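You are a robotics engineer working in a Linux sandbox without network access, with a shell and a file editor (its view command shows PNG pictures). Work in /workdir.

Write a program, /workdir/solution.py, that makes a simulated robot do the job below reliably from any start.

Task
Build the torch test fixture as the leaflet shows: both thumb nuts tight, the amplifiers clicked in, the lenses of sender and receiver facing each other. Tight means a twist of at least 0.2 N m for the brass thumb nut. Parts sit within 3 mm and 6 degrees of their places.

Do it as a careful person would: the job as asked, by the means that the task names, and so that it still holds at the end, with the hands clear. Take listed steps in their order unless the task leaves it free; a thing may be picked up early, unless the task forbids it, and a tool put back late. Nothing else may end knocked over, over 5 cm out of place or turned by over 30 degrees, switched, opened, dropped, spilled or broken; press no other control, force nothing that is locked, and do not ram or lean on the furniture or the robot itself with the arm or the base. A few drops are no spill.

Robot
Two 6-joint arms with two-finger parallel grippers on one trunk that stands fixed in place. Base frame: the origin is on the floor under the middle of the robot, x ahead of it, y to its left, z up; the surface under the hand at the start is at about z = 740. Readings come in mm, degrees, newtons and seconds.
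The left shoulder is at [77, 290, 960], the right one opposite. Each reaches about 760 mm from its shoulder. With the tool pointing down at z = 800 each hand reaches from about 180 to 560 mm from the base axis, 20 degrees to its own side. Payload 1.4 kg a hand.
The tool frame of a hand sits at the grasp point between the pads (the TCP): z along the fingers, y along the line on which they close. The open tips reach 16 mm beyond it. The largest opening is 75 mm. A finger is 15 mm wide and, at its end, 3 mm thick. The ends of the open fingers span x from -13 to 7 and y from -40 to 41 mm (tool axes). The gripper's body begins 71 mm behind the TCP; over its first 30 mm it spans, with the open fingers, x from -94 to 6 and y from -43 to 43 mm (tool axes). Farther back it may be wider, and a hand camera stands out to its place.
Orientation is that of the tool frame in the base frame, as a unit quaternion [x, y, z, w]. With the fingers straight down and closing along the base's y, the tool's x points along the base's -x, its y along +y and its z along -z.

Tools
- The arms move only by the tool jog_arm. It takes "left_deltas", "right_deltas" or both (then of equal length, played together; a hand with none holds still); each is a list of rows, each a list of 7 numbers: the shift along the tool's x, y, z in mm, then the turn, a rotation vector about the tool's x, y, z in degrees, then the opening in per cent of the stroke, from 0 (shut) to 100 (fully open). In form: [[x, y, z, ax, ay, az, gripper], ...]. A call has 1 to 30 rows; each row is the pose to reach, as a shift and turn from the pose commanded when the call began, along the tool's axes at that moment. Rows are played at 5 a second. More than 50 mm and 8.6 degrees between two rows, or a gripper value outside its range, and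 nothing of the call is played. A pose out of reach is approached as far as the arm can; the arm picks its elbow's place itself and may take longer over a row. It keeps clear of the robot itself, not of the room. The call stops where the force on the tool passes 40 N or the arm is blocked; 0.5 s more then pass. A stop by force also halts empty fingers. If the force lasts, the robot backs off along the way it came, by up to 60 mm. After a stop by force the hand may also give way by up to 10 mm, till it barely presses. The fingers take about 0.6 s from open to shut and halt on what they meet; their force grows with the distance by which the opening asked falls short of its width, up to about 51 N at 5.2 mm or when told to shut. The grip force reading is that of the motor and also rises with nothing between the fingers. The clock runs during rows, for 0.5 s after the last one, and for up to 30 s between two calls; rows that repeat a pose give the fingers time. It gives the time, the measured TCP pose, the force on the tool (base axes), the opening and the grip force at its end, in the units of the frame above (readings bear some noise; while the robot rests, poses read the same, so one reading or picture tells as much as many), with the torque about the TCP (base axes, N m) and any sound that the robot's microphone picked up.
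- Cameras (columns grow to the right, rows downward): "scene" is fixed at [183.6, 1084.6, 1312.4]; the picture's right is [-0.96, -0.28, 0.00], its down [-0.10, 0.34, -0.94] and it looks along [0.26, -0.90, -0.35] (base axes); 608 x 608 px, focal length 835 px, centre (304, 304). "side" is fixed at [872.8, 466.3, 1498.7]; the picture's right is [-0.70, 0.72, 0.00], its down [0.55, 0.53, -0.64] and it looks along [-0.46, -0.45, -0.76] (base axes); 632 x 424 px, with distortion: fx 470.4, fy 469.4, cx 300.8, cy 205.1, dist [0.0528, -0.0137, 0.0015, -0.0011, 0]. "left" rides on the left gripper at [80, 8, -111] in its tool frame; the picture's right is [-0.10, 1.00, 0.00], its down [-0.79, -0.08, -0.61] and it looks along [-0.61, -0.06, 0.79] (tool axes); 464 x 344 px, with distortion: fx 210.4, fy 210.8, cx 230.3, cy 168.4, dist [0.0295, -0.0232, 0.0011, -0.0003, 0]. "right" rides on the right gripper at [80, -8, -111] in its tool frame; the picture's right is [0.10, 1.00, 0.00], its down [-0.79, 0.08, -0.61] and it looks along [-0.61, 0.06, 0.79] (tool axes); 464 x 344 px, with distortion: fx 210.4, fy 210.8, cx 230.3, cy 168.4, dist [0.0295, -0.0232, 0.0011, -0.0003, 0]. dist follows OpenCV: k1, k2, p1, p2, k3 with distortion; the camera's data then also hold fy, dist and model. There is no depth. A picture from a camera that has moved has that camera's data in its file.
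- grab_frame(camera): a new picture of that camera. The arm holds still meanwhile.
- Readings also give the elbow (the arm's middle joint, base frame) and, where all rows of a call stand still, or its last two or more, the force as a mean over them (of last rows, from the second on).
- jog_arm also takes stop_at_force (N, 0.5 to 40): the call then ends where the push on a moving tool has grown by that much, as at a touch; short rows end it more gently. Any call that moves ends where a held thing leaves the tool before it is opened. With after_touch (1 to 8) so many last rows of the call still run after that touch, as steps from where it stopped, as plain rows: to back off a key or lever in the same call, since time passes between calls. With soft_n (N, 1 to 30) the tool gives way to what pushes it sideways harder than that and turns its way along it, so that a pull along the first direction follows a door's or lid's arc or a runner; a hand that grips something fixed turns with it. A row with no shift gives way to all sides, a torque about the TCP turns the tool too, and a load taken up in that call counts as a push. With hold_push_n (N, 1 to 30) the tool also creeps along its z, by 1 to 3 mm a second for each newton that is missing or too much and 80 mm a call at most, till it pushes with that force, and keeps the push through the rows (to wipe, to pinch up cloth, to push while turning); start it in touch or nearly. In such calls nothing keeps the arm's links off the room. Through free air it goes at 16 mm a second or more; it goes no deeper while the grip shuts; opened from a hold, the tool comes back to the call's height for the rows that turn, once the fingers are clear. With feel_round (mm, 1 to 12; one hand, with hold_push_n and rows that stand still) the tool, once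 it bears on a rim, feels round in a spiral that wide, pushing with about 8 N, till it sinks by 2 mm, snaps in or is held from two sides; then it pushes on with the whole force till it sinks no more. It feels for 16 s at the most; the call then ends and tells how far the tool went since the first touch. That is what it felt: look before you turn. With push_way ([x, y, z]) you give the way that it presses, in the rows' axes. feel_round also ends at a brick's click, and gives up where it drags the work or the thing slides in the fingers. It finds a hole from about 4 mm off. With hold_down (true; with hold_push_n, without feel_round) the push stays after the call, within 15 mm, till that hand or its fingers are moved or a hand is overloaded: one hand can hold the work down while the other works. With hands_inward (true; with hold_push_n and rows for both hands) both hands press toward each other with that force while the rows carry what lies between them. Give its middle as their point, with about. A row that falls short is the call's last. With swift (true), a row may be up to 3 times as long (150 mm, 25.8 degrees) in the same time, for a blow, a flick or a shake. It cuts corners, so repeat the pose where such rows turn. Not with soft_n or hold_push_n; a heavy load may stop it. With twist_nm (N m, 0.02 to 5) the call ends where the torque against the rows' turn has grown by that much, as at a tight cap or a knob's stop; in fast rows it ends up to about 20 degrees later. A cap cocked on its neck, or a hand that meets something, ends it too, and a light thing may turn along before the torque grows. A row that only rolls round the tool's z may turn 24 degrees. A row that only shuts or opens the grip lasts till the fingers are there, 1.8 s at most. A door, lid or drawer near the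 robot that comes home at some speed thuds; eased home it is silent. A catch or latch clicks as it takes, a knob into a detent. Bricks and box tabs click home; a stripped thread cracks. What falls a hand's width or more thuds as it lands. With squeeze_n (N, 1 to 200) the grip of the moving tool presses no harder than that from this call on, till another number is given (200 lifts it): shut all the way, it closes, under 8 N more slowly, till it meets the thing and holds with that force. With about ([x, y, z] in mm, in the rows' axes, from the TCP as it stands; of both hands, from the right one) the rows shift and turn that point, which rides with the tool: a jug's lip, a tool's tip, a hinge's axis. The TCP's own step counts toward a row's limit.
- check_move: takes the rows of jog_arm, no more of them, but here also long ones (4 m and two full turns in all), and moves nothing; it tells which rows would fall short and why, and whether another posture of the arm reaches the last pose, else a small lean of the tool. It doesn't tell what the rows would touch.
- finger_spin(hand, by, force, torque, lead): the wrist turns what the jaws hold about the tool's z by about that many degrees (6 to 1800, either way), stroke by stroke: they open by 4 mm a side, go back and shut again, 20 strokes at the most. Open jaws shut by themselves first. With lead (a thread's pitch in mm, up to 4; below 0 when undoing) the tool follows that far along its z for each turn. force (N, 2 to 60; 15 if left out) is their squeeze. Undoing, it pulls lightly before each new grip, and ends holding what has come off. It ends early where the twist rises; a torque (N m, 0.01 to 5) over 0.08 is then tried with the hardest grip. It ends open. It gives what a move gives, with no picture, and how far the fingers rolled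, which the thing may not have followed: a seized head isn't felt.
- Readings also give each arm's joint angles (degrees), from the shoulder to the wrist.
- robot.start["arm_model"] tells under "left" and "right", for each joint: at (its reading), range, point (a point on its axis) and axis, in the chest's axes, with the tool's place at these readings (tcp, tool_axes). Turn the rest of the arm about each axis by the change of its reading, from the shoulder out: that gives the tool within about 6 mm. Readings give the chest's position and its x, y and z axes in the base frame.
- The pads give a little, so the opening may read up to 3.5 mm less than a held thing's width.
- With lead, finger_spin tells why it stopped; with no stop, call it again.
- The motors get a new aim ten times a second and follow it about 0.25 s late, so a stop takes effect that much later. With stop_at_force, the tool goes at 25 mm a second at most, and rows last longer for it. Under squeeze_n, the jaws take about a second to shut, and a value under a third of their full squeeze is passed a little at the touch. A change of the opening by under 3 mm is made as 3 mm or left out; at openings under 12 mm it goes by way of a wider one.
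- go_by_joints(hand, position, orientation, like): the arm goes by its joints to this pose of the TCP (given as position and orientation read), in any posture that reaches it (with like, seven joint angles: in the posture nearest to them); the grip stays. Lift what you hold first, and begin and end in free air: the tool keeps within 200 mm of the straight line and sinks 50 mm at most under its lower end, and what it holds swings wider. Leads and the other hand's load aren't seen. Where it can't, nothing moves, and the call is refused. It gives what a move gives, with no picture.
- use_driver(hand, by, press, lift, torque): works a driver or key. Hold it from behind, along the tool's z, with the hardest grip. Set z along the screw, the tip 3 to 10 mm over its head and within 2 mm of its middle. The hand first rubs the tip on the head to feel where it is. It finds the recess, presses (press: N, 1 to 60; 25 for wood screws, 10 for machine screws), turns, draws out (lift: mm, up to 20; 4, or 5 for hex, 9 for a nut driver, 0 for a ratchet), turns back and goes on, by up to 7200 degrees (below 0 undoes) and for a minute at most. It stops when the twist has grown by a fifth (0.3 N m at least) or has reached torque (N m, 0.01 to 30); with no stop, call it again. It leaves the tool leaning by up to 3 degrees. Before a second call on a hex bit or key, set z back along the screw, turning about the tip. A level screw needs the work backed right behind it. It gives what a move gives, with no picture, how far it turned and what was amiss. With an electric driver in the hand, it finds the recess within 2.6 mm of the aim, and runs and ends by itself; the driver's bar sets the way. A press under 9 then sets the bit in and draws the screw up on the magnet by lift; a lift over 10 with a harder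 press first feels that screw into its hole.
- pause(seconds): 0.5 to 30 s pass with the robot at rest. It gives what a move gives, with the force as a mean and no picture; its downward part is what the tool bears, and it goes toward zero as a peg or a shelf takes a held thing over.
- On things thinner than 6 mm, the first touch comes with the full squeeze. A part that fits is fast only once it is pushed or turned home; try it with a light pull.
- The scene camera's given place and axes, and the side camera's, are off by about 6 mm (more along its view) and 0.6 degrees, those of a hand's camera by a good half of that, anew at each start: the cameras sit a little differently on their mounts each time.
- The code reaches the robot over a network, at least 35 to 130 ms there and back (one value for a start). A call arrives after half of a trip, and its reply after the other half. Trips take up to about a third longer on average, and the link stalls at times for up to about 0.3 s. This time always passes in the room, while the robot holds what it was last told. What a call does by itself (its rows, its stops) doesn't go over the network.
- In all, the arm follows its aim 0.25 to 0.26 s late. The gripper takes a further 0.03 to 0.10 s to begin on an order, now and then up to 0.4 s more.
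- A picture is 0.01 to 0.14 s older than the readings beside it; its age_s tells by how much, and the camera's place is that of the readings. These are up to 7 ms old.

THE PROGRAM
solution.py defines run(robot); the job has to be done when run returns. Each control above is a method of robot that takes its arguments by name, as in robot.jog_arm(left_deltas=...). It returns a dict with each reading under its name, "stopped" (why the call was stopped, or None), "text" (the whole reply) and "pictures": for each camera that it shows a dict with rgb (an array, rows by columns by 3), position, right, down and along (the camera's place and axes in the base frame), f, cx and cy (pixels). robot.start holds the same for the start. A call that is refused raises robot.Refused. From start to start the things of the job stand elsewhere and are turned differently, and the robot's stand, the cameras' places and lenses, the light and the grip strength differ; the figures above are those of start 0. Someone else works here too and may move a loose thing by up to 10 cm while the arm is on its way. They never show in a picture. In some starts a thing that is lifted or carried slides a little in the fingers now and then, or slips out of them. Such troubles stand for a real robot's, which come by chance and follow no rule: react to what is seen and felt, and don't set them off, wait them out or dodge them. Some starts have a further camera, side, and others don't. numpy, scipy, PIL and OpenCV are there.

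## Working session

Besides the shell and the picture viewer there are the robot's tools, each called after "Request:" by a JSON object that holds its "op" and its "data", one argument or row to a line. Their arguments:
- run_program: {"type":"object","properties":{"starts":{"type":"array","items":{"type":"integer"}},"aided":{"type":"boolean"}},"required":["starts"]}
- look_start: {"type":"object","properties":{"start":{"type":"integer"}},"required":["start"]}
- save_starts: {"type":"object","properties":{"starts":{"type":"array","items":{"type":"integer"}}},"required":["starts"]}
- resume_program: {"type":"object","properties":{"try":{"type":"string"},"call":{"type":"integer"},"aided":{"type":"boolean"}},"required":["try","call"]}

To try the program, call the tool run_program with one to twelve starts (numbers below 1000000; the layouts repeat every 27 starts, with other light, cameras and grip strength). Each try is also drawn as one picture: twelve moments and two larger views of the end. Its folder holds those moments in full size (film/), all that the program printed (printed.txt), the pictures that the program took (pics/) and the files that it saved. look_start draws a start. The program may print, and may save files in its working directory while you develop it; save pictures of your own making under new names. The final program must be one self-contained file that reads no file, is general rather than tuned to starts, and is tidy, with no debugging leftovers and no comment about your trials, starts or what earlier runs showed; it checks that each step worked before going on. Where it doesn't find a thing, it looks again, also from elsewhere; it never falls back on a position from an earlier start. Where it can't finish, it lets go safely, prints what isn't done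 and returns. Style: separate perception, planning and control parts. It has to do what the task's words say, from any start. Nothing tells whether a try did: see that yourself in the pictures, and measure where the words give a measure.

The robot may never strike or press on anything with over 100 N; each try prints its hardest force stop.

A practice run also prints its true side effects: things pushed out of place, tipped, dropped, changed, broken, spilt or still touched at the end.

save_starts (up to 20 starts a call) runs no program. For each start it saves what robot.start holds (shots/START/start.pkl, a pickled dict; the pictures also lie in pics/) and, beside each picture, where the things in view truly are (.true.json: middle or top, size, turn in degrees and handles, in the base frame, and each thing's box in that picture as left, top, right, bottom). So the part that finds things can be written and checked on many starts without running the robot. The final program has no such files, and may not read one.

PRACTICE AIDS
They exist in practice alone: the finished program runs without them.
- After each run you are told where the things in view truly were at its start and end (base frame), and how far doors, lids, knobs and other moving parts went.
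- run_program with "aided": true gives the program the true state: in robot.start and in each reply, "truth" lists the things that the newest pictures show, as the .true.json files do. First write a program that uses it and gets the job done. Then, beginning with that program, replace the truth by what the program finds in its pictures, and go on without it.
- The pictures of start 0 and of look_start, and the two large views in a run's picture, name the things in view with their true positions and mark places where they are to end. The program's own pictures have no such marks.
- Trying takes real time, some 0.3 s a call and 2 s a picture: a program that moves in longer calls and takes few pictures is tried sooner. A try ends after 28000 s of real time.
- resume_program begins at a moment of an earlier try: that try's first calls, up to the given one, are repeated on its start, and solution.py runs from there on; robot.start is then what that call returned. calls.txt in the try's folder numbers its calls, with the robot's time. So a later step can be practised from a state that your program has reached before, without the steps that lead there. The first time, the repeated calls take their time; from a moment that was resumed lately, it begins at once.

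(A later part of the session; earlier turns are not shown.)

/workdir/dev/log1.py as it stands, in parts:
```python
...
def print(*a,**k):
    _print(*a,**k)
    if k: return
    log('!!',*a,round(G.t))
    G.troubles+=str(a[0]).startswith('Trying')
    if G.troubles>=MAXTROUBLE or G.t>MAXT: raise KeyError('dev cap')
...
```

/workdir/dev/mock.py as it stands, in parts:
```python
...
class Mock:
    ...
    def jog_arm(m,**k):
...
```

```bash
cd /workdir && cat src/e_find.py src/f_eyes.py
```

```text
# ----------------------------------------------------------------------------
# Perception: finding the parts and the leaflet
# ----------------------------------------------------------------------------
TINTS = dict(red=(7, 9, 0.42), orange=(21, 11, 0.38), brass=(42, 12, 0.33), yellow=(58, 14, 0.2),
             green=(114, 32, 0.14), blue=(222, 18, 0.22))  # hue, its spread, least saturation
PALLORS = dict(glass=(45, 0.06), steel=(91, 0.06), white=(121, 0.25))  # window in pixels, least brightness over the mat
FLOORS = [MATERIAL[name] for name in ("table", "mat", "base", "cradle", "room")]
CLEAR_LEAD, SURE_BELIEF, FAIR_BELIEF, LEAST_BELIEF = 10.0, 1.02, 0.82, 0.62
BENCH_AREA = np.array([(-250.0, -420.0), (230.0, 410.0)])


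def ramp(values, zero, one):
    return np.clip((values - zero) / (one - zero), -1, 1)


def backdrop_of(view, scene):
    """The material that the known things put at each pixel."""
    pixels = np.mgrid[0:view.height:2, 0:view.width:2][::-1] + 0.5
    index = scene.cast(view.eye, view.rays(pixels.reshape(2, -1).T))[1].reshape(pixels.shape[1:])
    return np.kron(np.where(index < 0, MATERIAL["room"], scene.material[index]), np.ones((2, 2), int))[
           :view.height, :view.width]


def excess(values, mask, window, unit_size):
    """By how much values exceed their median nearby, within a mask."""
    if not mask.any():
        return values * 0
    level = (values - np.median(values[mask])) / unit_size + 128
    return (level - cv2.medianBlur(np.where(mask, np.clip(level, 0, 255), 128).astype(np.uint8), window)) * unit_size


def likeness(view, backdrop, material):
    """How much each pixel looks like a material, from -1 to 1; 0 where the view cannot tell."""
    image = view.image(0.78) + 1
    hue, saturation, value = cv2.split(cv2.cvtColor(image, cv2.COLOR_RGB2HSV))
    if material in TINTS:
        middle, spread, least = TINTS[material]
        like = np.minimum(ramp(np.abs((hue - middle + 180) % 360 - 180), spread, 0.6 * spread),
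                          ramp(saturation, least, 1.25 * least))
    elif material == "plate":
        like = ramp(value, 90, 75)
    else:
        mat, table = (cv2.erode(np.uint8(backdrop == MATERIAL[name]) * view.free, np.ones((3, 3))) > 0
                      for name in ("mat", "table"))
        blueness = cv2.GaussianBlur(np.log(image[..., 2] / image[..., 0]), (0, 0), 1.0)
        window, least = PALLORS[material]
        like = (mat * ramp(excess(np.log(value), mat, window, 0.005), least, least + 0.08)
                + table * ramp(excess(blueness, table, 121, 0.002), 0.022, 0.045)) * (saturation < 0.25) * (value > 90)
        like = np.maximum(like, -0.3) if material == "steel" else like
    alike = [MATERIAL[name] for name in (material, "paper") + ("cloth",) * (material in ("red", "blue"))]
    mute = np.isin(backdrop, alike) | (like < 0) & ~np.isin(backdrop, FLOORS) | (view.free == 0)
    return np.where(mute, 0, like).astype(np.float32)


def sharpest(views, point, count):
    """The views that show a point largest."""
    showing = [view for view in views if view.shows(view.project(point), 6) and view.depth(point) > 40]
    return sorted(showing, key=lambda view: np.linalg.norm(point - view.eye) / view.focal[0])[:count]


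def ground_near(scene, centre, reach):
    """A function that gives the height of the known things under points within reach of a centre."""
    firm = scene[~np.isin(scene.material, [MATERIAL[name] for name in ("room", "paper", "cloth")])]
    steps = np.arange(-reach, reach + 2, 2.0)
    rays = unit(np.stack(np.meshgrid(steps, steps, [-1e5], indexing="ij"), -1).reshape(-1, 3))
    heights = TABLE_TOP + np.maximum(1e5 + firm.cast(np.r_[centre[:2], TABLE_TOP + 1e5], rays)[0] * rays[:, 2], 0)

    def height(points):
        cells = np.clip(np.round((points[..., :2] - centre[:2] + reach) / 2), 0, len(steps) - 1).astype(int)
        return heights[cells[..., 0] * len(steps) + cells[..., 1]]
    return height


def dropped(kind, poses, height):
    """The poses raised or lowered until the part touches what is under it."""
    points = apply(poses, kind.shape.skin(5) * 0.97)
    rise = np.max(height(points) - points[..., 2], -1) + 0.03 * np.max(poses[:, None, 2, 3] - points[..., 2], -1)
    return shifted(poses, np.outer(rise, EZ))


def label_contrast(views, place):
    """How much better an amplifier's two lines of print match the hands' views as it stands than upside down."""
    grid = np.mgrid[7:8, -18:18.1:1, -10:10.1:1][:, 0].transpose(1, 2, 0)
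    ink = sum((np.abs(grid[..., 1]) < half) & (np.abs(grid[..., 2] - z) < 2.3) for half, z in ((15.5, 6), (9, -1.8)))
    pattern = ink - ink[:, ::-1] - (ink - ink[:, ::-1]).mean(0)
    total = 0.0
    for view in views:
        facing = unit(apply(inverse(place), view.eye))[0]
        pixels = view.project(apply(place, grid * (np.sign(facing), 1, 1)))
        if view.camera in HANDS and abs(facing) > 0.35 and view.shows(pixels).all():
            brightness = np.log(view.sample(pixels, view.light).mean(2) + 1e-3) / 2.2
            total -= np.clip(np.sum(pattern * brightness) / np.sum(pattern ** 2), -0.1, 0.1)
    return total


def righted(kind, place):
    """The level pose nearest to a given one."""
    axis, steepest = place[:3, 2], place[:3, np.argmax(np.abs(place[2, :3]))]
    lying = kind.is_round and abs(axis[2]) < 0.7
    righting = swing(axis, axis * (1, 1, 0)) if lying else swing(steepest * np.sign(steepest[2]), EZ)
    return pose(place[:3, 3], righting @ place[:3, :3])


def levelled(kind, place, scene):
    """The pose near a given one in which a part rests level on flat ground; None if there is none."""
    level = righted(kind, place)
    ground = ground_near(scene, place[:3, 3], kind.radius + 4)(apply(level, np.r_[[np.zeros(3)], 0.85 * kind.skin]))
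    rise, lean = ground.max() - kind.shape.at(level).lowest(), np.linalg.norm(twist_between(place, level))
    return shifted(level, rise * EZ) if ground[0] > ground.max() - 0.5 and abs(rise) < 8 and lean < 12 else None


def resting_fit(kind, views, place, others, seated=False):
    """A fit near a pose: level on the ground or in a seat, unless the views clearly show the part leaning."""
    free = align(views, kind.shape, place, doubt_of(2, 5), others, (4, 2.5, 1.5))
    level = righted(kind, place) if seated else levelled(kind, place, others)
    if level is None:
        return free
    doubt = doubt_of((1, 1, 2.5) if seated else (2, 2, 0.1), (0.1, 0.1, 5))
    flat = align(views, kind.shape, level, doubt, others, (4, 2.5, 1.5))
    return flat if flat.merit > free.merit - 0.12 * free.seen - 3 else free


def best_look_alike(kind, views, place, others, favour=0.0, seated=False):
    """The best fit among a favoured pose and those that are easily mistaken for it, and its lead over the next."""
    rivals = place @ kind.look_alikes
    if len(rivals) > 3:
        rivals = sorted(rivals, key=lambda p: -align(views, kind.shape, p, doubt_of(0.5, 1), others, [1.5]).merit)[:3]
    fits = [resting_fit(kind, views, p, others, seated) for p in [place, *rivals]]
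    has_label = kind is AMPLIFIER and not seated
    merits = [fit.merit + (200 * label_contrast(views, fit.pose) if has_label else 0) for fit in fits]
    merits[0] += favour
    return fits[np.argmax(merits)], np.diff(np.sort(merits + [-np.inf]))[-1]


@dataclass
class Sighting:
    """A fit, the views it rests on, how convincing it is, and its lead over poses that look alike."""
    fit: Fit
    views: list
    belief: float
    lead: float


class Finder:
    """Searches views for a kind of part among the things that are known."""

    def __init__(self, views, scene, kind):
        self.views, self.scene, self.kind = views, scene, kind
        self.materials = [kind.colour] + ["steel"] * (kind is GAUGE)
        self.maps = {}
        for view in views:
            backdrop = backdrop_of(view, scene)
            self.maps.update({(view, name): likeness(view, backdrop, name) for name in self.materials})

    def support(self, views, material, points):
        """How well the views agree that there is a material at each point."""
        votes = np.array([view.sample(pixels, self.maps[view, material]) * view.shows(pixels) * (view.depth(points) > 40)
                          for view, pixels in ((view, view.project(points)) for view in views)])
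        return votes.sum(0) / (np.abs(votes).sum(0) + 0.7)

    def proposals(self, area, count):
        """The likeliest places in an area, from patches of the part's colour that stand out from their surroundings."""
        levels = [749.0, 757.0, 768.0, 782.0, 800.0] + [830.0] * (self.kind is GAUGE)
        grid = np.stack(np.meshgrid(np.arange(*area[:, 0], 4.0), np.arange(*area[:, 1], 4.0), levels, indexing="ij"), -1)
        support = self.support(self.views, self.kind.colour, grid)
        size = np.median(self.kind.shape.half[self.kind.shape.material == MATERIAL[self.kind.colour]][0]) / 4
        merit = cv2.GaussianBlur(support, (0, 0), 0.45 * size)
        merit -= 0.6 * cv2.morphologyEx(merit + 1, cv2.MORPH_OPEN, np.ones((int(4 * size) + 7,) * 2))
        points = []
        while len(points) < count and merit.max() > -0.25:
            points.append(grid[np.unravel_index(np.argmax(merit), merit.shape)])
            merit[np.linalg.norm((grid - points[-1])[..., :2], axis=-1) < 0.6 * self.kind.radius + 8] = -np.inf
        return points

    def colour_score(self, views, poses):
        """How well each pose puts the part's surface on its colour, and the air round it off that colour."""
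        scores = []
        for material in self.materials:
            solids = self.kind.shape[self.kind.shape.material == MATERIAL[material]]
            inside, outside = (self.support(views, material, apply(poses, solids.grown(by).skin())) for by in (-1.5, 5))
            scores.append(inside.mean(1) - 0.3 * np.maximum(outside, 0).mean(1))
        return np.average(scores, 0, [1, 0.5][:len(scores)])

    def belief(self, views, fit):
        """How convincing a fit is by its colours and edges; 1 is good, and the pale parts are allowed for."""
        return self.colour_score(views, fit.pose[None])[0] + fit.share + 0.25 * (self.kind in (POST, GAUGE))

    def rough_poses(self, views, point):
        """For each way that the part can rest, the pose near a point that best matches the colours."""
        kind, random = self.kind, np.random.default_rng(0)
        height = ground_near(self.scene, point, 1.6 * kind.radius + 16)
        found = []
        for rest in kind.rests[:1] if len(kind.look_alikes) > 3 else kind.rests:
            best = np.zeros((1, 5))
            for count, scatter in ((420, (*[2 + 0.2 * kind.radius] * 2, 9, 9, 200)), (200, (2.5, 2.5, 6, 6, 10)),
                                   (200, (1.3, 1.3, 4, 4, 5))):
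                draws = best[np.arange(count) % len(best)] + scatter * random.normal(size=(count, 5))
                draws[::2, 2:4] = 0
                rotations = turn(draws[:, 2:] * (1, 1, 0)) @ about(2, draws[:, 4]) @ rest
                poses = dropped(kind, pose(point + draws[:, :3] * (1, 1, 0) - rotations @ kind.patch, rotations), height)
                scores = self.colour_score(views, poses) - 0.00017 * kind.radius * np.linalg.norm(draws[:, 2:4], axis=1)
                best = draws[np.argsort(-scores)[:10]]
            found.append((scores.max(), poses[np.argmax(scores)]))
        top = max(score for score, _ in found)
        return [place for score, place in found if score > max(top - 0.25, 0)]

    def examine(self, point):
        """The best sighting of the part near a point; None if there is nothing like it."""
        views = sharpest(self.views, point, 6)
        fits = [align(views, self.kind.shape, place, doubt_of(3, 120 / self.kind.radius), self.scene, (6, 4, 2.5, 1.5))
                for place in (self.rough_poses(views, point) if views else [])]
        return self.examine_pose(views, max(fits, key=lambda fit: fit.merit).pose) if fits else None

    def examine_pose(self, views, place):
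        fit, lead = best_look_alike(self.kind, views, place, self.scene)
        return Sighting(fit, views, self.belief(views, fit), lead)

    def search(self, area, count=4):
        """Sightings of the part in an area, the most convincing first."""
        sightings = []
        if self.kind is PLATE:
            sightings.append(self.examine_pose(sharpest(self.views, PLATE_ON_CRADLES[:3, 3], 6), PLATE_ON_CRADLES))
        for point in [] if sightings and sightings[0].fit.share > 0.5 else self.proposals(area, count):
            sightings += filter(None, [self.examine(point)])
            if sightings and sightings[-1].belief > 1.3:
                break
        return sorted(sightings, key=lambda sighting: -sighting.belief)


def leaflet_pose(x, yaw):
    return pose((x, 0, TABLE_TOP), about(2, yaw) @ about(1, LEAFLET_LEAN))


def find_leaflet(views):
    """The leaflet behind the mat, as the leaning plane on which the views show the same print."""
    def agreement(place, step):
        across = np.arange(-400, 401, step)
        grid = apply(place, np.stack(np.meshgrid([0], across, np.arange(15, 200, step)), -1).reshape(-1, 3))
        details = []
        for view, grey in zip(views, greys):
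            pixels = view.project(grid).reshape(len(across), -1, 2)
            facing = unit(view.eye - grid) @ place[:3, 0] < -0.3
            shown = np.uint8(view.shows(pixels) & (facing & (view.depth(grid) > 60)).reshape(len(across), -1))
            patch = view.sample(pixels, grey)
            detail = np.clip(cv2.GaussianBlur(patch, (0, 0), 0.8) - cv2.GaussianBlur(patch, (0, 0), 2.5), -0.08, 0.08)
            details.append(detail * cv2.erode(shown, np.ones((5, 5))))
        columns = np.sum(np.sum(details, 0) ** 2 - np.sum(np.square(details), 0), 1) * step ** 2
        return across, columns

    greys = [np.log(view.image(1.3).mean(2) + 5) for view in views]
    best = np.array([180.0, 0.0])
    for step, xs, yaws in ((8.0, range(-80, 81, 8), range(-20, 21, 4)), (4.0, range(-9, 10, 3), range(-3, 4))):
        best = max(best + list(itertools.product(xs, yaws)), key=lambda c: agreement(leaflet_pose(*c), step)[1].sum())
    across, columns = agreement(leaflet_pose(*best), 4.0)
    printed = np.convolve(np.minimum(columns, 0.3 * np.percentile(columns, 85)), np.ones(int(LEAFLET_WIDTH / 4) - 10), "same")
    middle = np.mean(across[printed > 0.97 * printed.max()])
    return box(4, middle, 12, LEAFLET_WIDTH + 20, 0, LEAFLET_HEIGHT, "paper").at(leaflet_pose(*best))
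# ----------------------------------------------------------------------------
# Perception: the bench, the cameras and the parts in their pictures
# ----------------------------------------------------------------------------
@dataclass(eq=False)
class Part:
    """One part: where it was last seen and how surely, the views that show it there, and its seat once it is in."""
    kind: Kind
    pose: np.ndarray = None
    views: list = field(default_factory=list)
    belief: float = 0.0
    lead: float = 0.0
    lost: bool = True
    seat: Seat = None
    fastened: bool = False

    @property
    def position(self):
        return self.pose[:3, 3]

    def accept(self, sighting):
        self.pose, self.views, self.lost = sighting.fit.pose, sighting.views, False
        self.belief, self.lead = sighting.belief, sighting.lead

    def lose(self):
        self.views, self.lead, self.lost, self.seat, self.fastened = [], 0.0, True, None, False


class Bench:
    """All that is known to stand on the table. The base lies loose on the mat, so it has a pose of its own."""

    def __init__(self):
        self.base, self.obstacles = pose(), []
        self.parts = [Part(kind) for kind, count in STOCK.items() for _ in range(count)]

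    def landmarks(self):
        return MAT + BASE.at(self.base)

    def surroundings(self, *without):
        return union([TABLE, WALL, CLOTHS, CRADLES, STUDS.at(self.base)] + self.obstacles
                     + [part.kind.shape.at(part.pose) for part in self.parts if not part.lost and part not in without])

    def shape(self, *without):
        return self.landmarks() + self.surroundings(*without)

    def occupant(self, seat):
        return next((part for part in self.parts if seat and part.seat is seat), None)

    def goal(self, seat):
        """Where a seat is now, given how its host has come to sit."""
        goal, host = self.base @ seat.pose, self.occupant(seat.host)
        return shifted(goal, (host.position - apply(self.base, seat.host.centre)) * (1, 1, 0)) if host else goal

    def move_base(self, base):
        for part in self.parts:
            if part.seat:
                part.pose = base @ inverse(self.base) @ part.pose
        self.base = base


class Eyes:
    """Takes pictures, finds from the fixture in them where each camera stands, and fits the parts to them."""

    def __init__(self, robot, bench, arms):
        self.robot, self.bench, self.arms = robot, bench, {arm.hand: arm for arm in arms}
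        self.room_cameras = sorted(set(robot.start["pictures"]) - set(HANDS))
        self.balances, self.fixed = {}, {}

    def find_fixture(self, camera):
        """The fixture's pose in the base frame, by a new picture of a camera; None if that does not show it."""
        view, fits = View(self.robot.grab_frame(camera=camera)["pictures"][camera]), []
        doubt = doubt_of((22, 22, 8), 2.5 if camera in HANDS else (0.5, 0.5, 0.7))
        for x, y in itertools.product(range(360, 670, 50), range(-140, 170, 50)):
            view.pose = shifted(view.given, (-x, -y, 0))
            fits.append(locate_camera(view, MAT + BASE, TABLE, doubt))
        best = max(fits, key=lambda fit: fit.share * (fit.expected > 80))
        return pose(apply(view.given @ inverse(best.pose), EZ * BASE_TOP) * (1, 1, 0)) if best.share > 0.3 else None

    def hide_arms(self, view):
        for arm in self.arms.values():
            centres = apply(arm.tool, gripper_balls(arm.hand, arm.opening))
            for piece in range(3 if view.camera == arm.hand else 4):
                view.free[silhouette(view, centres[PIECES == piece], RADII[PIECES == piece], 1.2) > 100] = 0
            if view.camera != arm.hand:
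                joints = apply(arm.calibration.stand, chain(arm.q)[0])
                for k in range(4):
                    view.free[silhouette(view, joints[k:k + 2], np.array([48.0, 48.0]), 0) > 100] = 0

    def grab(self, camera):
        """A new picture, placed where its camera is believed to stand."""
        arm = self.arms.get(camera)
        if arm:
            arm.settle()
        view = View(self.robot.grab_frame(camera=camera)["pictures"][camera], self.balances.get(camera, np.ones(3)))
        view.camera = camera
        if arm:
            view.posture = arm.q, arm.heading
            view.pose = arm.calibration.camera(*view.posture)
        else:
            view.pose, view.doubt = self.fixed[camera]
        self.hide_arms(view)
        return view

    def locate(self, view, calibration=None, doubt=None):
        """Corrects a view's pose by the landmarks in it, and returns their fit."""
        if calibration:
            view.pose = calibration.camera(*view.posture)
            view.doubt = calibration.doubt(*view.posture) + (0 if doubt is None else doubt)
        landmarks, others = self.bench.landmarks(), self.bench.surroundings()
        fit = locate_camera(view, landmarks, others, view.doubt)
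        if calibration and fit.share < 0.7 and fit.expected > 40:
            wider = locate_camera(view, landmarks, others, view.doubt + doubt_of(3, 0.8))
            if wider.seen > 1.1 * fit.seen + 5:
                fit, view.doubt = wider, view.doubt + doubt_of(3, 0.8)
        view.located = fit.share > 0.35 and fit.seen > 25
        if view.located:
            view.pose, view.doubt = fit.pose, np.linalg.inv(np.linalg.inv(view.doubt) + fit.information)
        return fit

    def look(self, camera):
        view = self.grab(camera)
        if camera in self.arms:
            calibration = self.arms[camera].calibration
            fit = self.locate(view, calibration)
            if view.located:
                calibration.learn(*view.posture, fit)
        return view

    def look_round(self, arm):
        """Views from a hand and from the cameras of the room, with the base's place brought up to date."""
        views = [self.look(camera) for camera in self.fixed]
        self.track_base(views)
        return [self.look(arm.hand)] + views

    def balance(self, views):
        """Evens out a camera's colour cast by the grey of the mat."""
        gains = [mat_balance(view, self.bench.shape()) for view in views]
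        gains = [gain for gain in gains if gain is not None]
        self.balances[views[0].camera] = np.median(gains, 0) if gains else np.ones(3)
        for view in views:
            view.set_balance(self.balances[views[0].camera])

    def calibrate_room_cameras(self, fixture):
        for camera in self.room_cameras:
            self.fixed[camera] = inverse(fixture) @ View(self.robot.start["pictures"][camera]).given, doubt_of(12, 0.7)
        views = [self.grab(camera) for camera in self.fixed]
        for view in views:
            self.locate(view)
            self.fixed[view.camera] = view.pose, view.doubt
            self.balance([view])
            if not view.located:
                del self.fixed[view.camera]
        return [view for view in views if view.located]

    def calibrate(self, arm, views):
        """Learns an arm's errors from its first views; as one view may mislead, the clearest each get to go first."""
        def learn(order, guide=None):
            calibration, merit = copy.deepcopy(arm.calibration), 0.0
            for view in order:
                fit = self.locate(view, guide or calibration, doubt_of(1.5, 0.3))
                if view.located:
                    calibration.learn(*view.posture, fit)
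                    merit += fit.merit
            return merit, calibration

        views = sorted(views, key=lambda view: -self.locate(view, arm.calibration).merit)
        guide = max((learn(views[k:] + views[:k]) for k in range(3)), key=lambda result: result[0])[1]
        calibration = learn(views, guide)[1]
        mount = find_mount(views, calibration.first_mount, arm.opening)
        if mount is None or sum(view.located for view in views) < 0.6 * len(views):
            return False
        arm.calibration, calibration.camera_in_tool = calibration, mount
        self.balance(views)
        return True

    def track_base(self, views):
        """Follows the base where the cameras of the room show that it has slid."""
        views = [view.taken_as_exact() for view in views]
        bench, others = self.bench, MAT + self.bench.surroundings()
        if not views:
            return
        fit = align(views, BASE, bench.base, doubt_of((3, 3, 0.01), (0.01, 0.01, 1.5)), others, (3, 2, 1.2))
        if fit.share < 0.3 and fit.expected > 80:
            doubt = doubt_of((40, 40, 0.01), (0.01, 0.01, 6))
            fit = max([fit] + [align(views, BASE, bench.base, doubt, others, (4, 2, 1.2), start)
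                               for start in search(views[0], BASE, bench.base, doubt, others, 60)], key=lambda f: f.merit)
        slide = twist_between(bench.base, fit.pose)
        if fit.share > 0.3 and slide @ fit.information @ slide > 25 and np.abs(slide * (1, 1, 0, 0, 0, 2.4)).max() > 0.8:
            bench.move_base(fit.pose)

    def sight(self, part, views):
        """A sighting of a part in new views, near where it was; its earlier views count too if it has not moved."""
        kind, others = part.kind, self.bench.shape(part)
        views = sharpest(views, part.position, len(views))
        if not views:
            return None
        finder = Finder(views, others, kind)
        fit = resting_fit(kind, views, part.pose, others, bool(part.seat))
        belief = finder.belief(views, fit)
        other = finder.examine(apply(part.pose, kind.patch)) if belief < SURE_BELIEF else None
        if other and other.belief > belief + 0.2:
            return other
        if np.linalg.norm(fit.pose[:3, 3] - part.position) < 3:
            views = views + sharpest(part.views, part.position, 4)
        favour = min(part.lead, CLEAR_LEAD / 2 if part.views else CLEAR_LEAD + 1)
        fit, lead = best_look_alike(kind, views, fit.pose, others, favour, bool(part.seat))
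        return Sighting(fit, views, max(belief, finder.belief(finder.views, fit)), lead)

    def sight_held(self, arm, views):
        """How the held part sits in the hand, by the hand's view (the first) and others; None if they do not show it."""
        part, others = arm.held, self.bench.shape(arm.held)
        tool = views[0].pose @ inverse(arm.calibration.camera_in_tool)
        views = [views[0].taken_as_exact()] + views[1:]
        grip, axes = tool @ pose(PAD_CENTRE), tool[:3, :3]
        shape = part.kind.shape.at(inverse(pose(PAD_CENTRE)) @ arm.in_hand)
        fit = align(views, shape, grip, doubt_of((1.5, 0.5, 1.5), (0.7, 2.5, 0.7), axes), others, creases=True)
        slid = doubt_of((4, 0.6, 4), (1, 12, 1), axes)
        starts = search(views[0], shape, grip, slid, others, 25)
        other = max((align(views, shape, grip, slid, others, (4, 2.5, 1.5), start, creases=True) for start in starts),
                    key=lambda f: f.merit)
        fit = other if other.merit > fit.merit + 8 + 0.25 * abs(fit.merit) else fit
        if fit.share < (0.08 if part.kind is POST else 0.2):
            return None
        return inverse(tool) @ fit.pose @ inverse(pose(PAD_CENTRE)) @ arm.in_hand
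```

```bash
cd /workdir && cat dev/log1.py dev/cfg.py dev/mk.sh dev/cs.py dev/load.py dev/p1.py dev/lg.sh dev/t7.py; ls runs | tail -20; ls runs/020_start81 | head -30
```

```text
import pickle,time,traceback
np.set_printoptions(precision=1,suppress=True,linewidth=250)
LOG=open('log.txt','w',buffering=1)
MAXTROUBLE,MAXT,SEATS,SKIP_AFTER,CASES=8,3000,None,None,True
class G: w0=time.time(); inrobot=0; inpic=0; npic=0; troubles=0; t=0; calls=0; truth=[]; F=None; job=None; pics=0; keep=[]
def fmt(a):
    if isinstance(a,(float,np.floating)): return f'{a:.2f}'.rstrip('0').rstrip('.')
    if isinstance(a,np.ndarray): return '['+' '.join(f'{x:.1f}' if abs(x)<99 else f'{x:.0f}' for x in a.ravel())+']'
    if isinstance(a,(list,tuple)): return '('+' '.join(map(fmt,a))+')'
    return str(a)
def log(*a): print(*map(fmt,a),file=LOG)
def clocks(): return f'| wall {time.time()-G.w0:.0f} cpu {time.process_time():.0f} rob {G.inrobot:.0f} pic {G.inpic:.0f}/{G.npic}'
def nm(k): return k.name.split()[-1][:4]
def tr(kind,place):
    T=[t for t in G.truth if t['name']==kind.name]
    if not T or G.F is None or place is None: return ''
    c=apply(place,(3*('beam' in kind.name),0,0)); t=min(T,key=lambda t:np.linalg.norm(np.array(t['centre'])-G.F-c))
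    return 'TRUE'+fmt(np.array(t['centre'])-G.F-c)+f" t{t['tilt']}/{angle_between(place[:3,2],EZ):.0f} y{t['yaw']:.0f}"
class Spy:
    def __init__(s,r):
        s.r=r; s.start=r.start; s.Refused=r.Refused; G.truth=r.start.get('truth') or []
        pl=[t for t in G.truth if t['name']=='nest plate']
        if pl and G.F is None: G.F=np.array([pl[0]['centre'][0]+150,pl[0]['centre'][1],0])
    def __getattr__(s,n):
        def f(**k):
            G.calls+=1; w=time.time(); r=getattr(s.r,n)(**k); w=time.time()-w; G.inrobot+=w*(n!='grab_frame'); G.inpic+=w*(n=='grab_frame'); G.npic+=n=='grab_frame'; G.t=r.get('time_s',G.t); G.last=r
            if r.get('truth'): G.truth=r['truth']+[t for t in G.truth if t['name'] not in {u['name'] for u in r['truth']}]
            if r.get('heard'): log('   heard',r['heard'],G.t)
            if r.get('stopped'): log('   STOP',r['stopped'][:150],G.t,'call',G.calls)
            return r
        return f
def wrap(cls,name,after=None,before=None):
    holder=cls if isinstance(cls,dict) else cls.__dict__; raw=holder[name]; static=isinstance(raw,staticmethod); f=raw.__func__ if static else raw
    def g(*a,**k):
        pre=before(*a,**k) if before else None
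        r=f(*a,**k)
        if after:
            try: after(r,pre,*a,**k)
            except Exception: log('LOGERR',name,traceback.format_exc()[-300:])
        return r
    if isinstance(cls,dict): cls[name]=g
    else: setattr(cls,name,staticmethod(g) if static else g)
def vdump(v): return dict(png=cv2.imencode('.png',v.raw)[1],free=cv2.imencode('.png',v.free)[1],**{k:getattr(v,k) for k in('focal','middle','lens','pose','given','doubt','camera','located','balance','height','width','posture')})
def bdump(B): return dict(base=B.base,obstacles=[[getattr(o,f) for f in Shape.FIELDS] for o in B.obstacles],parts=[(p.kind.name,p.pose,p.lost,bool(p.seat)) for p in B.parts])
def case(tag,views,**extra):
    G.pics+=1
    if CASES or tag=='survey': pickle.dump(dict(views=[vdump(v) for v in views],bench=bdump(G.job.bench),truth=G.truth,F=G.F,t=G.t,arms=[dict(q=a.q,cal=dict(a.calibration.__dict__,records=[]),opening=a.opening) for a in G.job.arms],**extra),open(f'case_{G.pics:03d}_{tag}.pkl','wb'))
    return G.pics
def stock(r,pre,W):
    for a in W.arms: log(a.hand,'mount',(a.calibration.camera_in_tool-a.calibration.first_mount)[:3,3],'off',a.calibration.values[:6])
    for p in W.bench.parts: log(' ',nm(p.kind),'LOST' if p.lost else (p.position,p.belief,min(p.lead,99),tr(p.kind,p.pose)))
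    log('SET UP',G.t,list(W.eyes.fixed),clocks())
wrap(Workplace,'set_up',stock)
wrap(Eyes,'calibrate',lambda r,pre,E,arm,V:log('calibrate',arm.hand,r,''.join(str(int(v.located)) for v in V),G.t))
wrap(globals(),'find_leaflet',lambda r,pre,V:log('leaflet',r.centre[0],'case',case('survey',V)))
wrap(Workplace,'find',lambda r,pre,W,p,*a:log(' FIND',nm(p.kind),r,p.position if r else '',G.t),lambda W,p,*a:log(' find..',nm(p.kind)))
def sighted(r,pre,E,p,V):
    n=case('sight_'+nm(p.kind),V,index=E.bench.parts.index(p),result=r and r.fit.pose)
    if r is None: return log('  sight none')
    s,a=p.kind.offset(p.pose,r.fit.pose); log(f'  sight#{n}',nm(p.kind),''.join(v.camera[0].upper() if v.located else v.camera[0] for v in V),'b',r.belief,'sh',r.fit.share,'lead',round(min(r.lead,99)),'moved',s,round(a),tr(p.kind,r.fit.pose))
wrap(Eyes,'sight',sighted)
def held(r,pre,E,arm,V):
    n=case('held_'+nm(arm.held.kind),V,index=E.bench.parts.index(arm.held),in_hand=arm.in_hand,mount=arm.calibration.camera_in_tool,result=r)
    log(f'  held#{n}',int(V[0].located),'unseen' if r is None else twist_between(arm.in_hand,r),tr(arm.held.kind,arm.tool@(arm.in_hand if r is None else r)))
wrap(Eyes,'sight_held',held)
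wrap(Bench,'move_base',lambda r,pre,B,b:log('  BASE',twist_between(pose(),b)))
wrap(Job,'work_on',None,lambda J,s:log('==',nm(s.kind),np.array(s.centre[:2]),'t',round(G.t),'call',G.calls,clocks()))
wrap(Job,'inspect',None,lambda J:log('== inspect t',round(G.t)))
wrap(Job,'recover',None,lambda J:log(' recover',G.t))
wrap(Hands,'hover_over',lambda r,pre,H,p,s:log(' pick',r.arm.hand,p.position,'cost',r.cost,'tilt',round(tilt_of(r.tool)),'w',r.width))
wrap(Hands,'close_in',lambda r,pre,arm,tool:log('  at grasp',arm.error(tool,PAD_CENTRE)[:3]@tool[:3,:3],arm.error(tool)[3:],'n',G.calls-pre),lambda *a:G.calls)
wrap(Hands,'pick',lambda r,pre,*a:log('  holding',r.opening,G.last.get(r.hand+'_finger_force')))
wrap(Hands,'carry',lambda r,pre,H,arm,home,h:log(' carried',r,'to',home[:3,3],'tilt',round(tilt_of(arm.tool)),'over',arm.held.position[2]-home[2,3]-h))
def trimmed(r,pre,arm,target,point=np.zeros(3),**k): G.trim=(arm.error(target,point),G.calls-pre)
wrap(Arm,'trim',trimmed,lambda *a,**k:G.calls)
wrap(Hands,'peck',lambda r,pre,arm,entry,mouth:log('  peck',int(r),'trim',G.trim[0][[0,1,5]],G.trim[1],'down',G.down,'end',arm.error(entry,mouth),'sag',arm.sag[3:]))
wrap(Arm,'work_down',None,lambda arm,way,f,pt,*a:setattr(G,'down',apply(arm.tool,pt)[2]))
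wrap(Hands,'sink',lambda r,pre,arm,seat,entry,mouth:log('  sink',int(r),arm.error(entry,mouth),'of',seat.travel,'n',G.calls-pre),lambda *a:G.calls)
wrap(Hands,'check_seat',lambda r,pre,H,p,s,V:log(' SEATED',nm(p.kind),*p.kind.offset(H.bench.goal(s),p.pose),tr(p.kind,s.pose)))
wrap(globals(),'plan_stroke',lambda r,pre,*a:log(' strokes',r and (r[0].hand,r[2],'tilt',round(tilt_of(r[1])))))
def let_go(arm,opening): G.end=(arm.moment.copy(),arm.opening,arm.tool,(arm.aim-arm.q) if arm.aim is not None else None)
wrap(Arm,'let_go',None,let_go)
wrap(Hands,'stroke',lambda r,pre,H,arm,nut,sweep,pace:log('  stroke',round(r[0]),int(r[1]),'e0',getattr(G,'e0',None),'mz',round(G.end[0][2],2),'op',G.end[1],'z',nut.position[2],round(G.t)))
wrap(Hands,'swing_back',lambda r,pre,arm,tool,c,a:setattr(G,'e0',(arm.error(tool,PAD_CENTRE)[:3]@tool[:3,:3],G.calls-pre)),lambda *a:G.calls)
_glide=Arm.glide
def glide(arm,corners,*a,**k):
    q0=arm.q
    try: _glide(arm,corners,*a,**k)
    except Stopped as e:
        log('   glide',str(e)[:30],arm.hand,'from',q0,'to',np.array(corners[-1]),'at',arm.q,traceback.extract_stack()[-2].name,traceback.extract_stack()[-3].name); raise
Arm.glide=glide
_wd=Arm.work_down
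def wd(arm,way,force,point,*a,**k):
    _wd(arm,way,force,point,*a,**k)
    if force>8.5:
        t=None
        if G.truth:
            G.spy.grab_frame(camera=arm.hand); t=tr(arm.held.kind,arm.held.pose)
        log('   press',force,'z',apply(arm.tool,point)[2],'F',np.array(G.last[arm.hand+'_contact_force']) if arm.hand+'_contact_force' in G.last else '',t)
Arm.work_down=wd
_choose=Job.work_on
def work_on(J,seat):
    G.tries=getattr(G,'tries',{}); G.tries[seat]=G.tries.get(seat,0)+1
    if SKIP_AFTER and G.tries[seat]>SKIP_AFTER:
        log('SKIPPING',nm(seat.kind)); gone=[seat]
        for s in J.seats:
            if s.host in gone: gone.append(s)
        for arm in J.arms:
            if arm.held: J.hands.put_aside(arm)
        J.seats[:]=[s for s in J.seats if s not in gone]; return
    _choose(J,seat)
Job.work_on=work_on
_run=run; _init=Job.__init__
def init(s,r):
    _init(s,r); G.job=s; G.spy=r
    if SEATS is not None: s.seats=[s.seats[i] for i in SEATS]
Job.__init__=init
_print=print
def print(*a,**k):
    _print(*a,**k)
    if k: return
    log('!!',*a,round(G.t))
    G.troubles+=str(a[0]).startswith('Trying')
    if G.troubles>=MAXTROUBLE or G.t>MAXT: raise KeyError('dev cap')
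def run(robot):
    t=time.process_time()
    try: _run(Spy(robot))
    except Exception as e: log(traceback.format_exc()[-900:] if 'dev cap' not in str(e) else 'CAP'); _print('CRASH' if 'dev cap' not in str(e) else 'CAP')
    log('END',G.t,'calls',G.calls,clocks())
MAXTROUBLE,MAXT,SEATS,SKIP_AFTER=12,3500,None,6
#!/bin/bash
# mk.sh file... : solution.py = src + extra dev files
cd /workdir; for f in src/*.py "$@"; do cat $f; echo; echo; done | sed -e :a -e '/^\n*$/{$d;N;ba' -e '}' > solution.py; python3 -m py_compile solution.py && wc -l solution.py
"""load saved cases"""
from load import *
import glob,re
KINDS={k.name:k for k in STOCK}
def mkview(d):
    v=View.__new__(View); d=dict(d); v.raw=cv2.imdecode(d.pop('png'),-1); fr=cv2.imdecode(d.pop('free'),-1); v.__dict__.update(d); v.free=fr; v.set_balance(v.balance); return v
def load_case(path):
    c=pickle.load(open(path,'rb')); c['views']=[mkview(d) for d in c['views']]; B=Bench(); b=c['bench']; B.base=b['base']; B.obstacles=[Shape(*o) for o in b['obstacles']]
    seats=leaflet_steps()
    for p,(n,po,lost,seat) in zip(B.parts,b['parts']):
        p.pose,p.lost=po,lost
        if seat: p.seat=min((s for s in seats if s.kind is p.kind),key=lambda s:np.linalg.norm(np.array(s.centre)-p.position))
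    c['bench']=B; c['part']=B.parts[c['index']] if 'index' in c else None; return c
def cpath(run,n): return glob.glob(f'/workdir/runs/{run}/case_{n:03d}_*.pkl')[0]
def true_of(c,kind,place):
    T=[t for t in c['truth'] if t['name']==kind.name]
    if not T: return None
    p=apply(place,(3*('beam' in kind.name),0,0)); t=min(T,key=lambda t:np.linalg.norm(np.array(t['centre'])-c['F']-p)); return np.array(t['centre'])-c['F']-p,t
def crop(v,shape,others,s=5,half=45,extra=None):
    E=visible_edges(v,shape,others); im=overlay(v,E,s)
    if extra is not None: im=overlay(v,visible_edges(v,extra,others),s,(0,255,255),im)
    u=v.project(shape.centre.mean(0)); x0,y0=np.clip(u-half,0,[v.width-2*half,v.height-2*half]).astype(int)
    return im[y0*s:(y0+2*half)*s,x0*s:(x0+2*half)*s]
def save(ims,name,cols=4):
    ims=ims+[ims[0]*0]*(-len(ims)%cols); cv2.imwrite('/workdir/v/'+name,np.concatenate([np.concatenate(ims[i:i+cols],1) for i in range(0,len(ims),cols)])[...,::-1])
np.set_printoptions(precision=1,suppress=True,linewidth=200)
def arms_of(c):
    A=[]
    for h,d in zip(HANDS,c['arms']):
        a=Arm.__new__(Arm); a.hand=h; a.q=d['q']; a.heading=np.zeros(6); a.opening=d['opening']; a.held=None; a.in_hand=None; a.load=0; a.sag=np.zeros(6); a.grip=a.opening; a.mishaps=[]
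        a.calibration=Calibration.__new__(Calibration); a.calibration.__dict__.update(d['cal']); A.append(a)
    A[0].partner,A[1].partner=A[::-1]; return A
def place_of(c):
    W=Workplace.__new__(Workplace); W.bench=c['bench']; W.arms=arms_of(c); W.keep_out=[]; return W
import glob,sys,types
src=''.join(open(f).read()+'\n\n' for f in sorted(glob.glob('/workdir/src/*.py')))
open('/workdir/dev/built.py','w').write(src)
sys.path.insert(0,'/workdir/dev')
from built import *
from geo import pics,sheet,start,pickle,json
def overlay(v,E,s=3,col=(255,0,255),im=None):
    if im is None: im=cv2.resize(v.raw,None,fx=s,fy=s,interpolation=cv2.INTER_CUBIC)
    P=E.points if hasattr(E,'points') else E
    for u in v.project(P): cv2.circle(im,tuple(np.round(((u+.5)*s-.5)*16).astype(int).tolist()),12,col,-1,cv2.LINE_AA,4)
    return im
from load import *
import glob,time,types
KINDS={k.name:k for k in STOCK}
def truth(s):
    seen={}
    for f in sorted(glob.glob(f'/workdir/shots/{s}/pics/*.true.json')):
        for t in json.load(open(f))['things']: seen[(t['name'],tuple(t['centre']))]=t
    return list(seen.values())
def fake(s):
    T=truth(s); pl=[t for t in T if t['name']=='nest plate'][0]['centre']; F=pose((pl[0]+150,pl[1],0))
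    rb=types.SimpleNamespace(start=start(s)); arms=[Arm(rb,h) for h in HANDS]; B=Bench(); B.parts=[]
    for a in arms: a.calibration.first_stand=inverse(F)@pose(foot(a.hand))
    rng=np.random.default_rng(s)
    for t in T:
        k=KINDS[t['name']]; c=np.array(t['centre'])-F[:3,3]
        if k is PLATE: R=np.eye(3)
        elif k is AMPLIFIER: R=about(2,t['yaw']-90)@about(1,t['tilt']*rng.choice([-1,1]))
        elif k in(SENDER,RECEIVER) and 80<t['tilt']<100: R=about(2,t['yaw'])@(about(0,90*rng.choice([-1,1])) if t['foot_top_z'][1]-t['foot_top_z'][0]<28 else about(1,-90))
        else: R=about(2,t['yaw'])@about(1,t['tilt'])
        p=Part(k,pose(c,R),lost=False); p.pose=p.pose@pose((-3*(k in(SENDER,RECEIVER)),0,0)); low=k.shape.at(p.pose).lowest()
        if low<740: p.pose=shifted(p.pose,(0,0,740-low))
        p.t=t; B.parts.append(p)
    B.obstacles=[box(65-F[0,3],-F[1,3],200,880,700,855,'room'),box(4,0,12,440,0,300,'paper').at(leaflet_pose(150,0))]
    return arms,B,F
def work(s):
    arms,B,F=fake(s); o=f'{s:2d} {F[0,3]:.0f},{F[1,3]:4.0f} '; t0=time.time()
    for seat in leaflet_steps():
        k=seat.kind; R=[(plan_pick(arms,B,p,seat),p) for p in B.parts if p.kind is k and not p.seat]
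        if not R: o+=' ?'; continue
        pl,p=min(R,key=lambda r:r[0].cost if r[0] else 99)
        if pl is None: o+=f" [{k.name.split()[-1][:4]} FAIL T{p.t['tilt']} {p.position[:2].round()}]"
        else:
            n=0
            while pl and n<4:
                a=pl.arm; a.held=p; a.in_hand=inverse(pl.tool)@p.pose; a.opening=pl.width-1; r=plan_place(arms,B,a,seat); a.held=None; n+=1
                if r is None: o+=' [noplace]'; break
                p.pose=r[0]
                if r[1]: o+=f" {k.name.split()[-1][:2]}{n if n>1 else ''}{'w' if k is PLATE and pl.width<40 else ''}:{tilt_of(r[0]@inverse(a.in_hand)):.0f}"; break
                pl=plan_pick(arms,B,p,seat)
            else: o+=f' [{k.name} loop]'
        p.pose=seat.pose; p.seat=seat
        if k is NUT: r=plan_stroke(arms,B,p); o+=f'/{r[2]-r[3]:.0f}@{tilt_of(r[1]):.0f}' if r else '/NONE'
    return o+f' t={time.time()-t0:.0f}'
if __name__=='__main__':
    import multiprocessing as mp,sys
    print('\n'.join(mp.Pool(2).map(work,[int(a) for a in sys.argv[1:]] or range(27))))
#!/bin/bash
sed 's/np.True_/1/g; s/np.False_/0/g; s/np.float64//g; s/array//g; s/  */ /g; s/\[ /[/g; s/ \]/]/g; s/ {}//; s/999999*[0-9]//g; s/000000*[0-9]//g' "$@"
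from cs import *
import sys
def show(run,names,n=1,k=4,half=70,s=3):
    c=load_case(cpath(run,n)); ims=[]
    for t in c['truth']:
        if t['name'] in names:
            p=np.array(t['centre'])-c['F']; print(t['name'],p,t['tilt'],t['yaw'])
            V=sharpest(c['views'],p,k); 
            for v in V+[V[0]]*(k-len(V)):
                u=v.project(p); x0,y0=np.clip(u-half,0,[v.width-2*half,v.height-2*half]).astype(int)
                im=cv2.resize(v.raw[y0:y0+2*half,x0:x0+2*half],None,fx=s,fy=s,interpolation=cv2.INTER_CUBIC); cv2.circle(im,tuple(((u-(x0,y0))*s).astype(int).tolist()),3,(255,0,255),-1); ims.append(im)
    return ims
if __name__=='__main__':
    ims=show('020_start88',['setting gauge','beam receiver'])+show('020_start89',['setting gauge','acrylic post'])
    save(ims,'t7.png',4)
019_start56
019_start58
019_start59
020_start81
020_start82
020_start83
020_start84
020_start85
020_start86
020_start87
020_start88
020_start89
020_start90
020_start91
020_start92
021_start87
022_start83
022_start87
023_start0
023_start87
case_001_survey.pkl
case_002_sight_nut.pkl
case_003_sight_nut.pkl
case_004_sight_nut.pkl
case_005_sight_hold.pkl
case_006_sight_post.pkl
case_007_sight_post.pkl
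case_008_sight_post.pkl
case_009_sight_buff.pkl
case_010_held_buff.pkl
case_011_held_buff.pkl
case_012_sight_buff.pkl
case_013_sight_buff.pkl
case_014_held_buff.pkl
case_015_held_buff.pkl
case_016_sight_buff.pkl
case_017_sight_buff.pkl
case_018_held_buff.pkl
case_019_held_buff.pkl
case_020_sight_buff.pkl
case_021_sight_buff.pkl
case_022_held_buff.pkl
case_023_held_buff.pkl
case_024_sight_buff.pkl
case_025_sight_plat.pkl
case_026_held_plat.pkl
case_027_held_plat.pkl
case_028_sight_plat.pkl
case_029_sight_nut.pkl
case_030_held_nut.pkl
```

```bash
cd /workdir && cat > solution.py <<'EOF'
import numpy as np
def run(robot):
    r=robot.jog_arm(left_deltas=[[0,0,30*k,0,0,0,100] for k in range(1,6)]); print(r['text']); print({k:v for k,v in r.items() if k not in('pictures','text')})
    r=robot.jog_arm(left_deltas=[[15*k,0,0,0,0,0,100] for k in range(1,14)]+[[0,0,0,0,0,0,100]]*0); print(r['text']); print(r['stopped'],r.keys())
    r=robot.jog_arm(left_deltas=[[-10,0,0,0,0,0,100]]*2); print(r['text'])
    r=robot.jog_arm(left_deltas=[[15*k,0,0,0,0,0,100] for k in (1,2,3,2,1,0,-1,-2)]); print(r['text'])
EOF
```

```text
(no output)
```

Request:
{"op": "run_program", "data": {
  "starts": [0]
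}}

```text
start 0: the program ran to its end; ended at 6 s after 4 calls; force stops 0; side effects: none; picture: runs/024_start0/film.png
truly, at the start (base frame, mm): buffer middle [475.0, -172.0, 758.0], turned -26.0 degrees; buffer middle [463.0, -105.0, 758.0], turned 111.0 degrees; buffer middle [583.0, 230.0, 758.0], turned -21.0 degrees; buffer middle [405.0, 197.0, 758.0], turned -108.0 degrees; nest plate middle [410.0, -40.0, 764.0], turned -90.0 degrees; barrel holder middle [599.0, 159.0, 784.0], turned -32.0 degrees; head nest middle [410.0, 103.0, 762.0], turned -90.0 degrees; setting gauge middle [542.0, -214.0, 794.0], turned -109.0 degrees; acrylic post middle [415.0, -225.0, 781.0], turned -173.0 degrees; beam sender middle [662.0, -249.0, 752.0], turned 175.0 degrees; acrylic post middle [457.0, -377.0, 749.0], turned 99.0 degrees; beam receiver middle [622.0, -357.0, 753.0], turned 152.0 degrees; brass thumb nut middle [337.0, 176.0, 753.0], turned -92.0 degrees; brass thumb nut middle [500.0, 160.0, 757.0], turned 118.0 degrees; fibre amplifier middle [414.0, -338.0, 753.0], turned 130.0 degrees; fibre amplifier middle [372.0, -345.0, 752.0], turned -71.0 degrees
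truly, at the end (base frame, mm): buffer middle [475.0, -172.0, 758.0], turned -26.0 degrees; buffer middle [463.0, -105.0, 758.0], turned 111.0 degrees; buffer middle [583.0, 230.0, 758.0], turned -21.0 degrees; buffer middle [405.0, 197.0, 758.0], turned -108.0 degrees; nest plate middle [410.0, -40.0, 764.0], turned -90.0 degrees; barrel holder middle [599.0, 159.0, 784.0], turned -32.0 degrees; head nest middle [410.0, 103.0, 762.0], turned -90.0 degrees; setting gauge middle [542.0, -214.0, 794.0], turned -109.0 degrees; acrylic post middle [415.0, -225.0, 781.0], turned -173.0 degrees; beam sender middle [662.0, -249.0, 752.0], turned 175.0 degrees; acrylic post middle [457.0, -377.0, 749.0], turned 99.0 degrees; beam receiver middle [622.0, -357.0, 753.0], turned 152.0 degrees; brass thumb nut middle [337.0, 176.0, 753.0], turned -92.0 degrees; brass thumb nut middle [500.0, 160.0, 757.0], turned 118.0 degrees; fibre amplifier middle [414.0, -338.0, 753.0], turned 130.0 degrees; fibre amplifier middle [372.0, -345.0, 752.0], turned -71.0 degrees
t_moment: [-0.03, 0.02, -0.01]
right_opening: 74.9
right_finger_force: 0.1
right_joint angles: [11.7, 19.6, 0.0, 84.8, 75.4, 89.4, 11.2]
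right_elbow: [165.9, -277.8, 1209.1]
left joints allow a turn about the tool's z of: [0.0, 0.0]
chest position: [-0.1, -0.0, 960.0]
chest axes: [[1.0, 0.0, 0.0], [0.0, 1.0, 0.0], [0.0, 0.0, 1.0]]
None dict_keys(['stopped', 'text', 'time_s', 'left_position', 'left_orientation', 'left_contact_force', 'left_moment', 'left_opening', 'left_finger_force', 'left_joint angles', 'left_elbow', 'left hand out of reach, approached as far as the arm can', 'right_position', 'right_orientation', 'right_contact_force', 'right_moment', 'right_opening', 'right_finger_force', 'right_joint angles', 'right_elbow', "left joints allow a turn about the tool's z of", 'chest position', 'chest axes', 'pictures'])
time_s: 5.1
left_position: [176.1, 134.5, 813.5]
left_orientation: [0.001, 1.0, 0.007, -0.005]
left_contact_force: [-4.0, 2.0, 0.5]
left_moment: [0.05, 0.04, 0.07]
left_opening: 74.9
left_finger_force: 0.0
left_joint angles: [46.0, 6.0, 0.0, 139.9, 35.1, 90.1, 45.9]
left_elbow: [93.0, 266.0, 1223.2]
right_position: [369.8, -225.1, 965.7]
right_orientation: [-0.005, 1.0, 0.005, 0.0]
right_contact_force: [-0.2, 0.8, -0.9]
right_moment: [0.0, 0.01, -0.01]
right_opening: 74.9
right_finger_force: 0.1
right_joint angles: [11.7, 19.6, 0.0, 84.8, 75.4, 89.4, 11.2]
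right_elbow: [165.9, -277.8, 1209.1]
left joints allow a turn about the tool's z of: [10.0, -10.0]
chest position: [-0.1, -0.0, 960.0]
chest axes: [[1.0, 0.0, 0.0], [0.0, 1.0, 0.0], [0.0, 0.0, 1.0]]
time_s: 5.9
left_position: [172.6, 131.8, 813.9]
left_orientation: [0.007, 1.0, 0.006, -0.005]
left_contact_force: [4.7, -2.8, -0.7]
left_moment: [0.01, 0.03, -0.09]
left_opening: 74.9
left_finger_force: 0.0
left_joint angles: [47.2, 5.8, 0.0, 140.0, 35.1, 90.0, 46.4]
left_elbow: [92.0, 266.0, 1222.9]
left hand out of reach, approached as far as the arm can: row 1 (row 1: the arm would meet the robot's body; short by 4.0 mm and 0.0 degrees)
right_position: [369.9, -225.1, 965.7]
right_orientation: [-0.005, 1.0, 0.005, 0.0]
right_contact_force: [0.1, -0.3, -0.3]
right_moment: [-0.02, -0.03, 0.01]
right_opening: 74.9
right_finger_force: 0.1
right_joint angles: [11.7, 19.6, 0.0, 84.8, 75.4, 89.4, 11.2]
right_elbow: [165.9, -277.8, 1209.1]
left joints allow a turn about the tool's z of: [0.0, 0.0]
chest position: [-0.1, -0.0, 960.0]
chest axes: [[1.0, 0.0, 0.0], [0.0, 1.0, 0.0], [0.0, 0.0, 1.0]]
```

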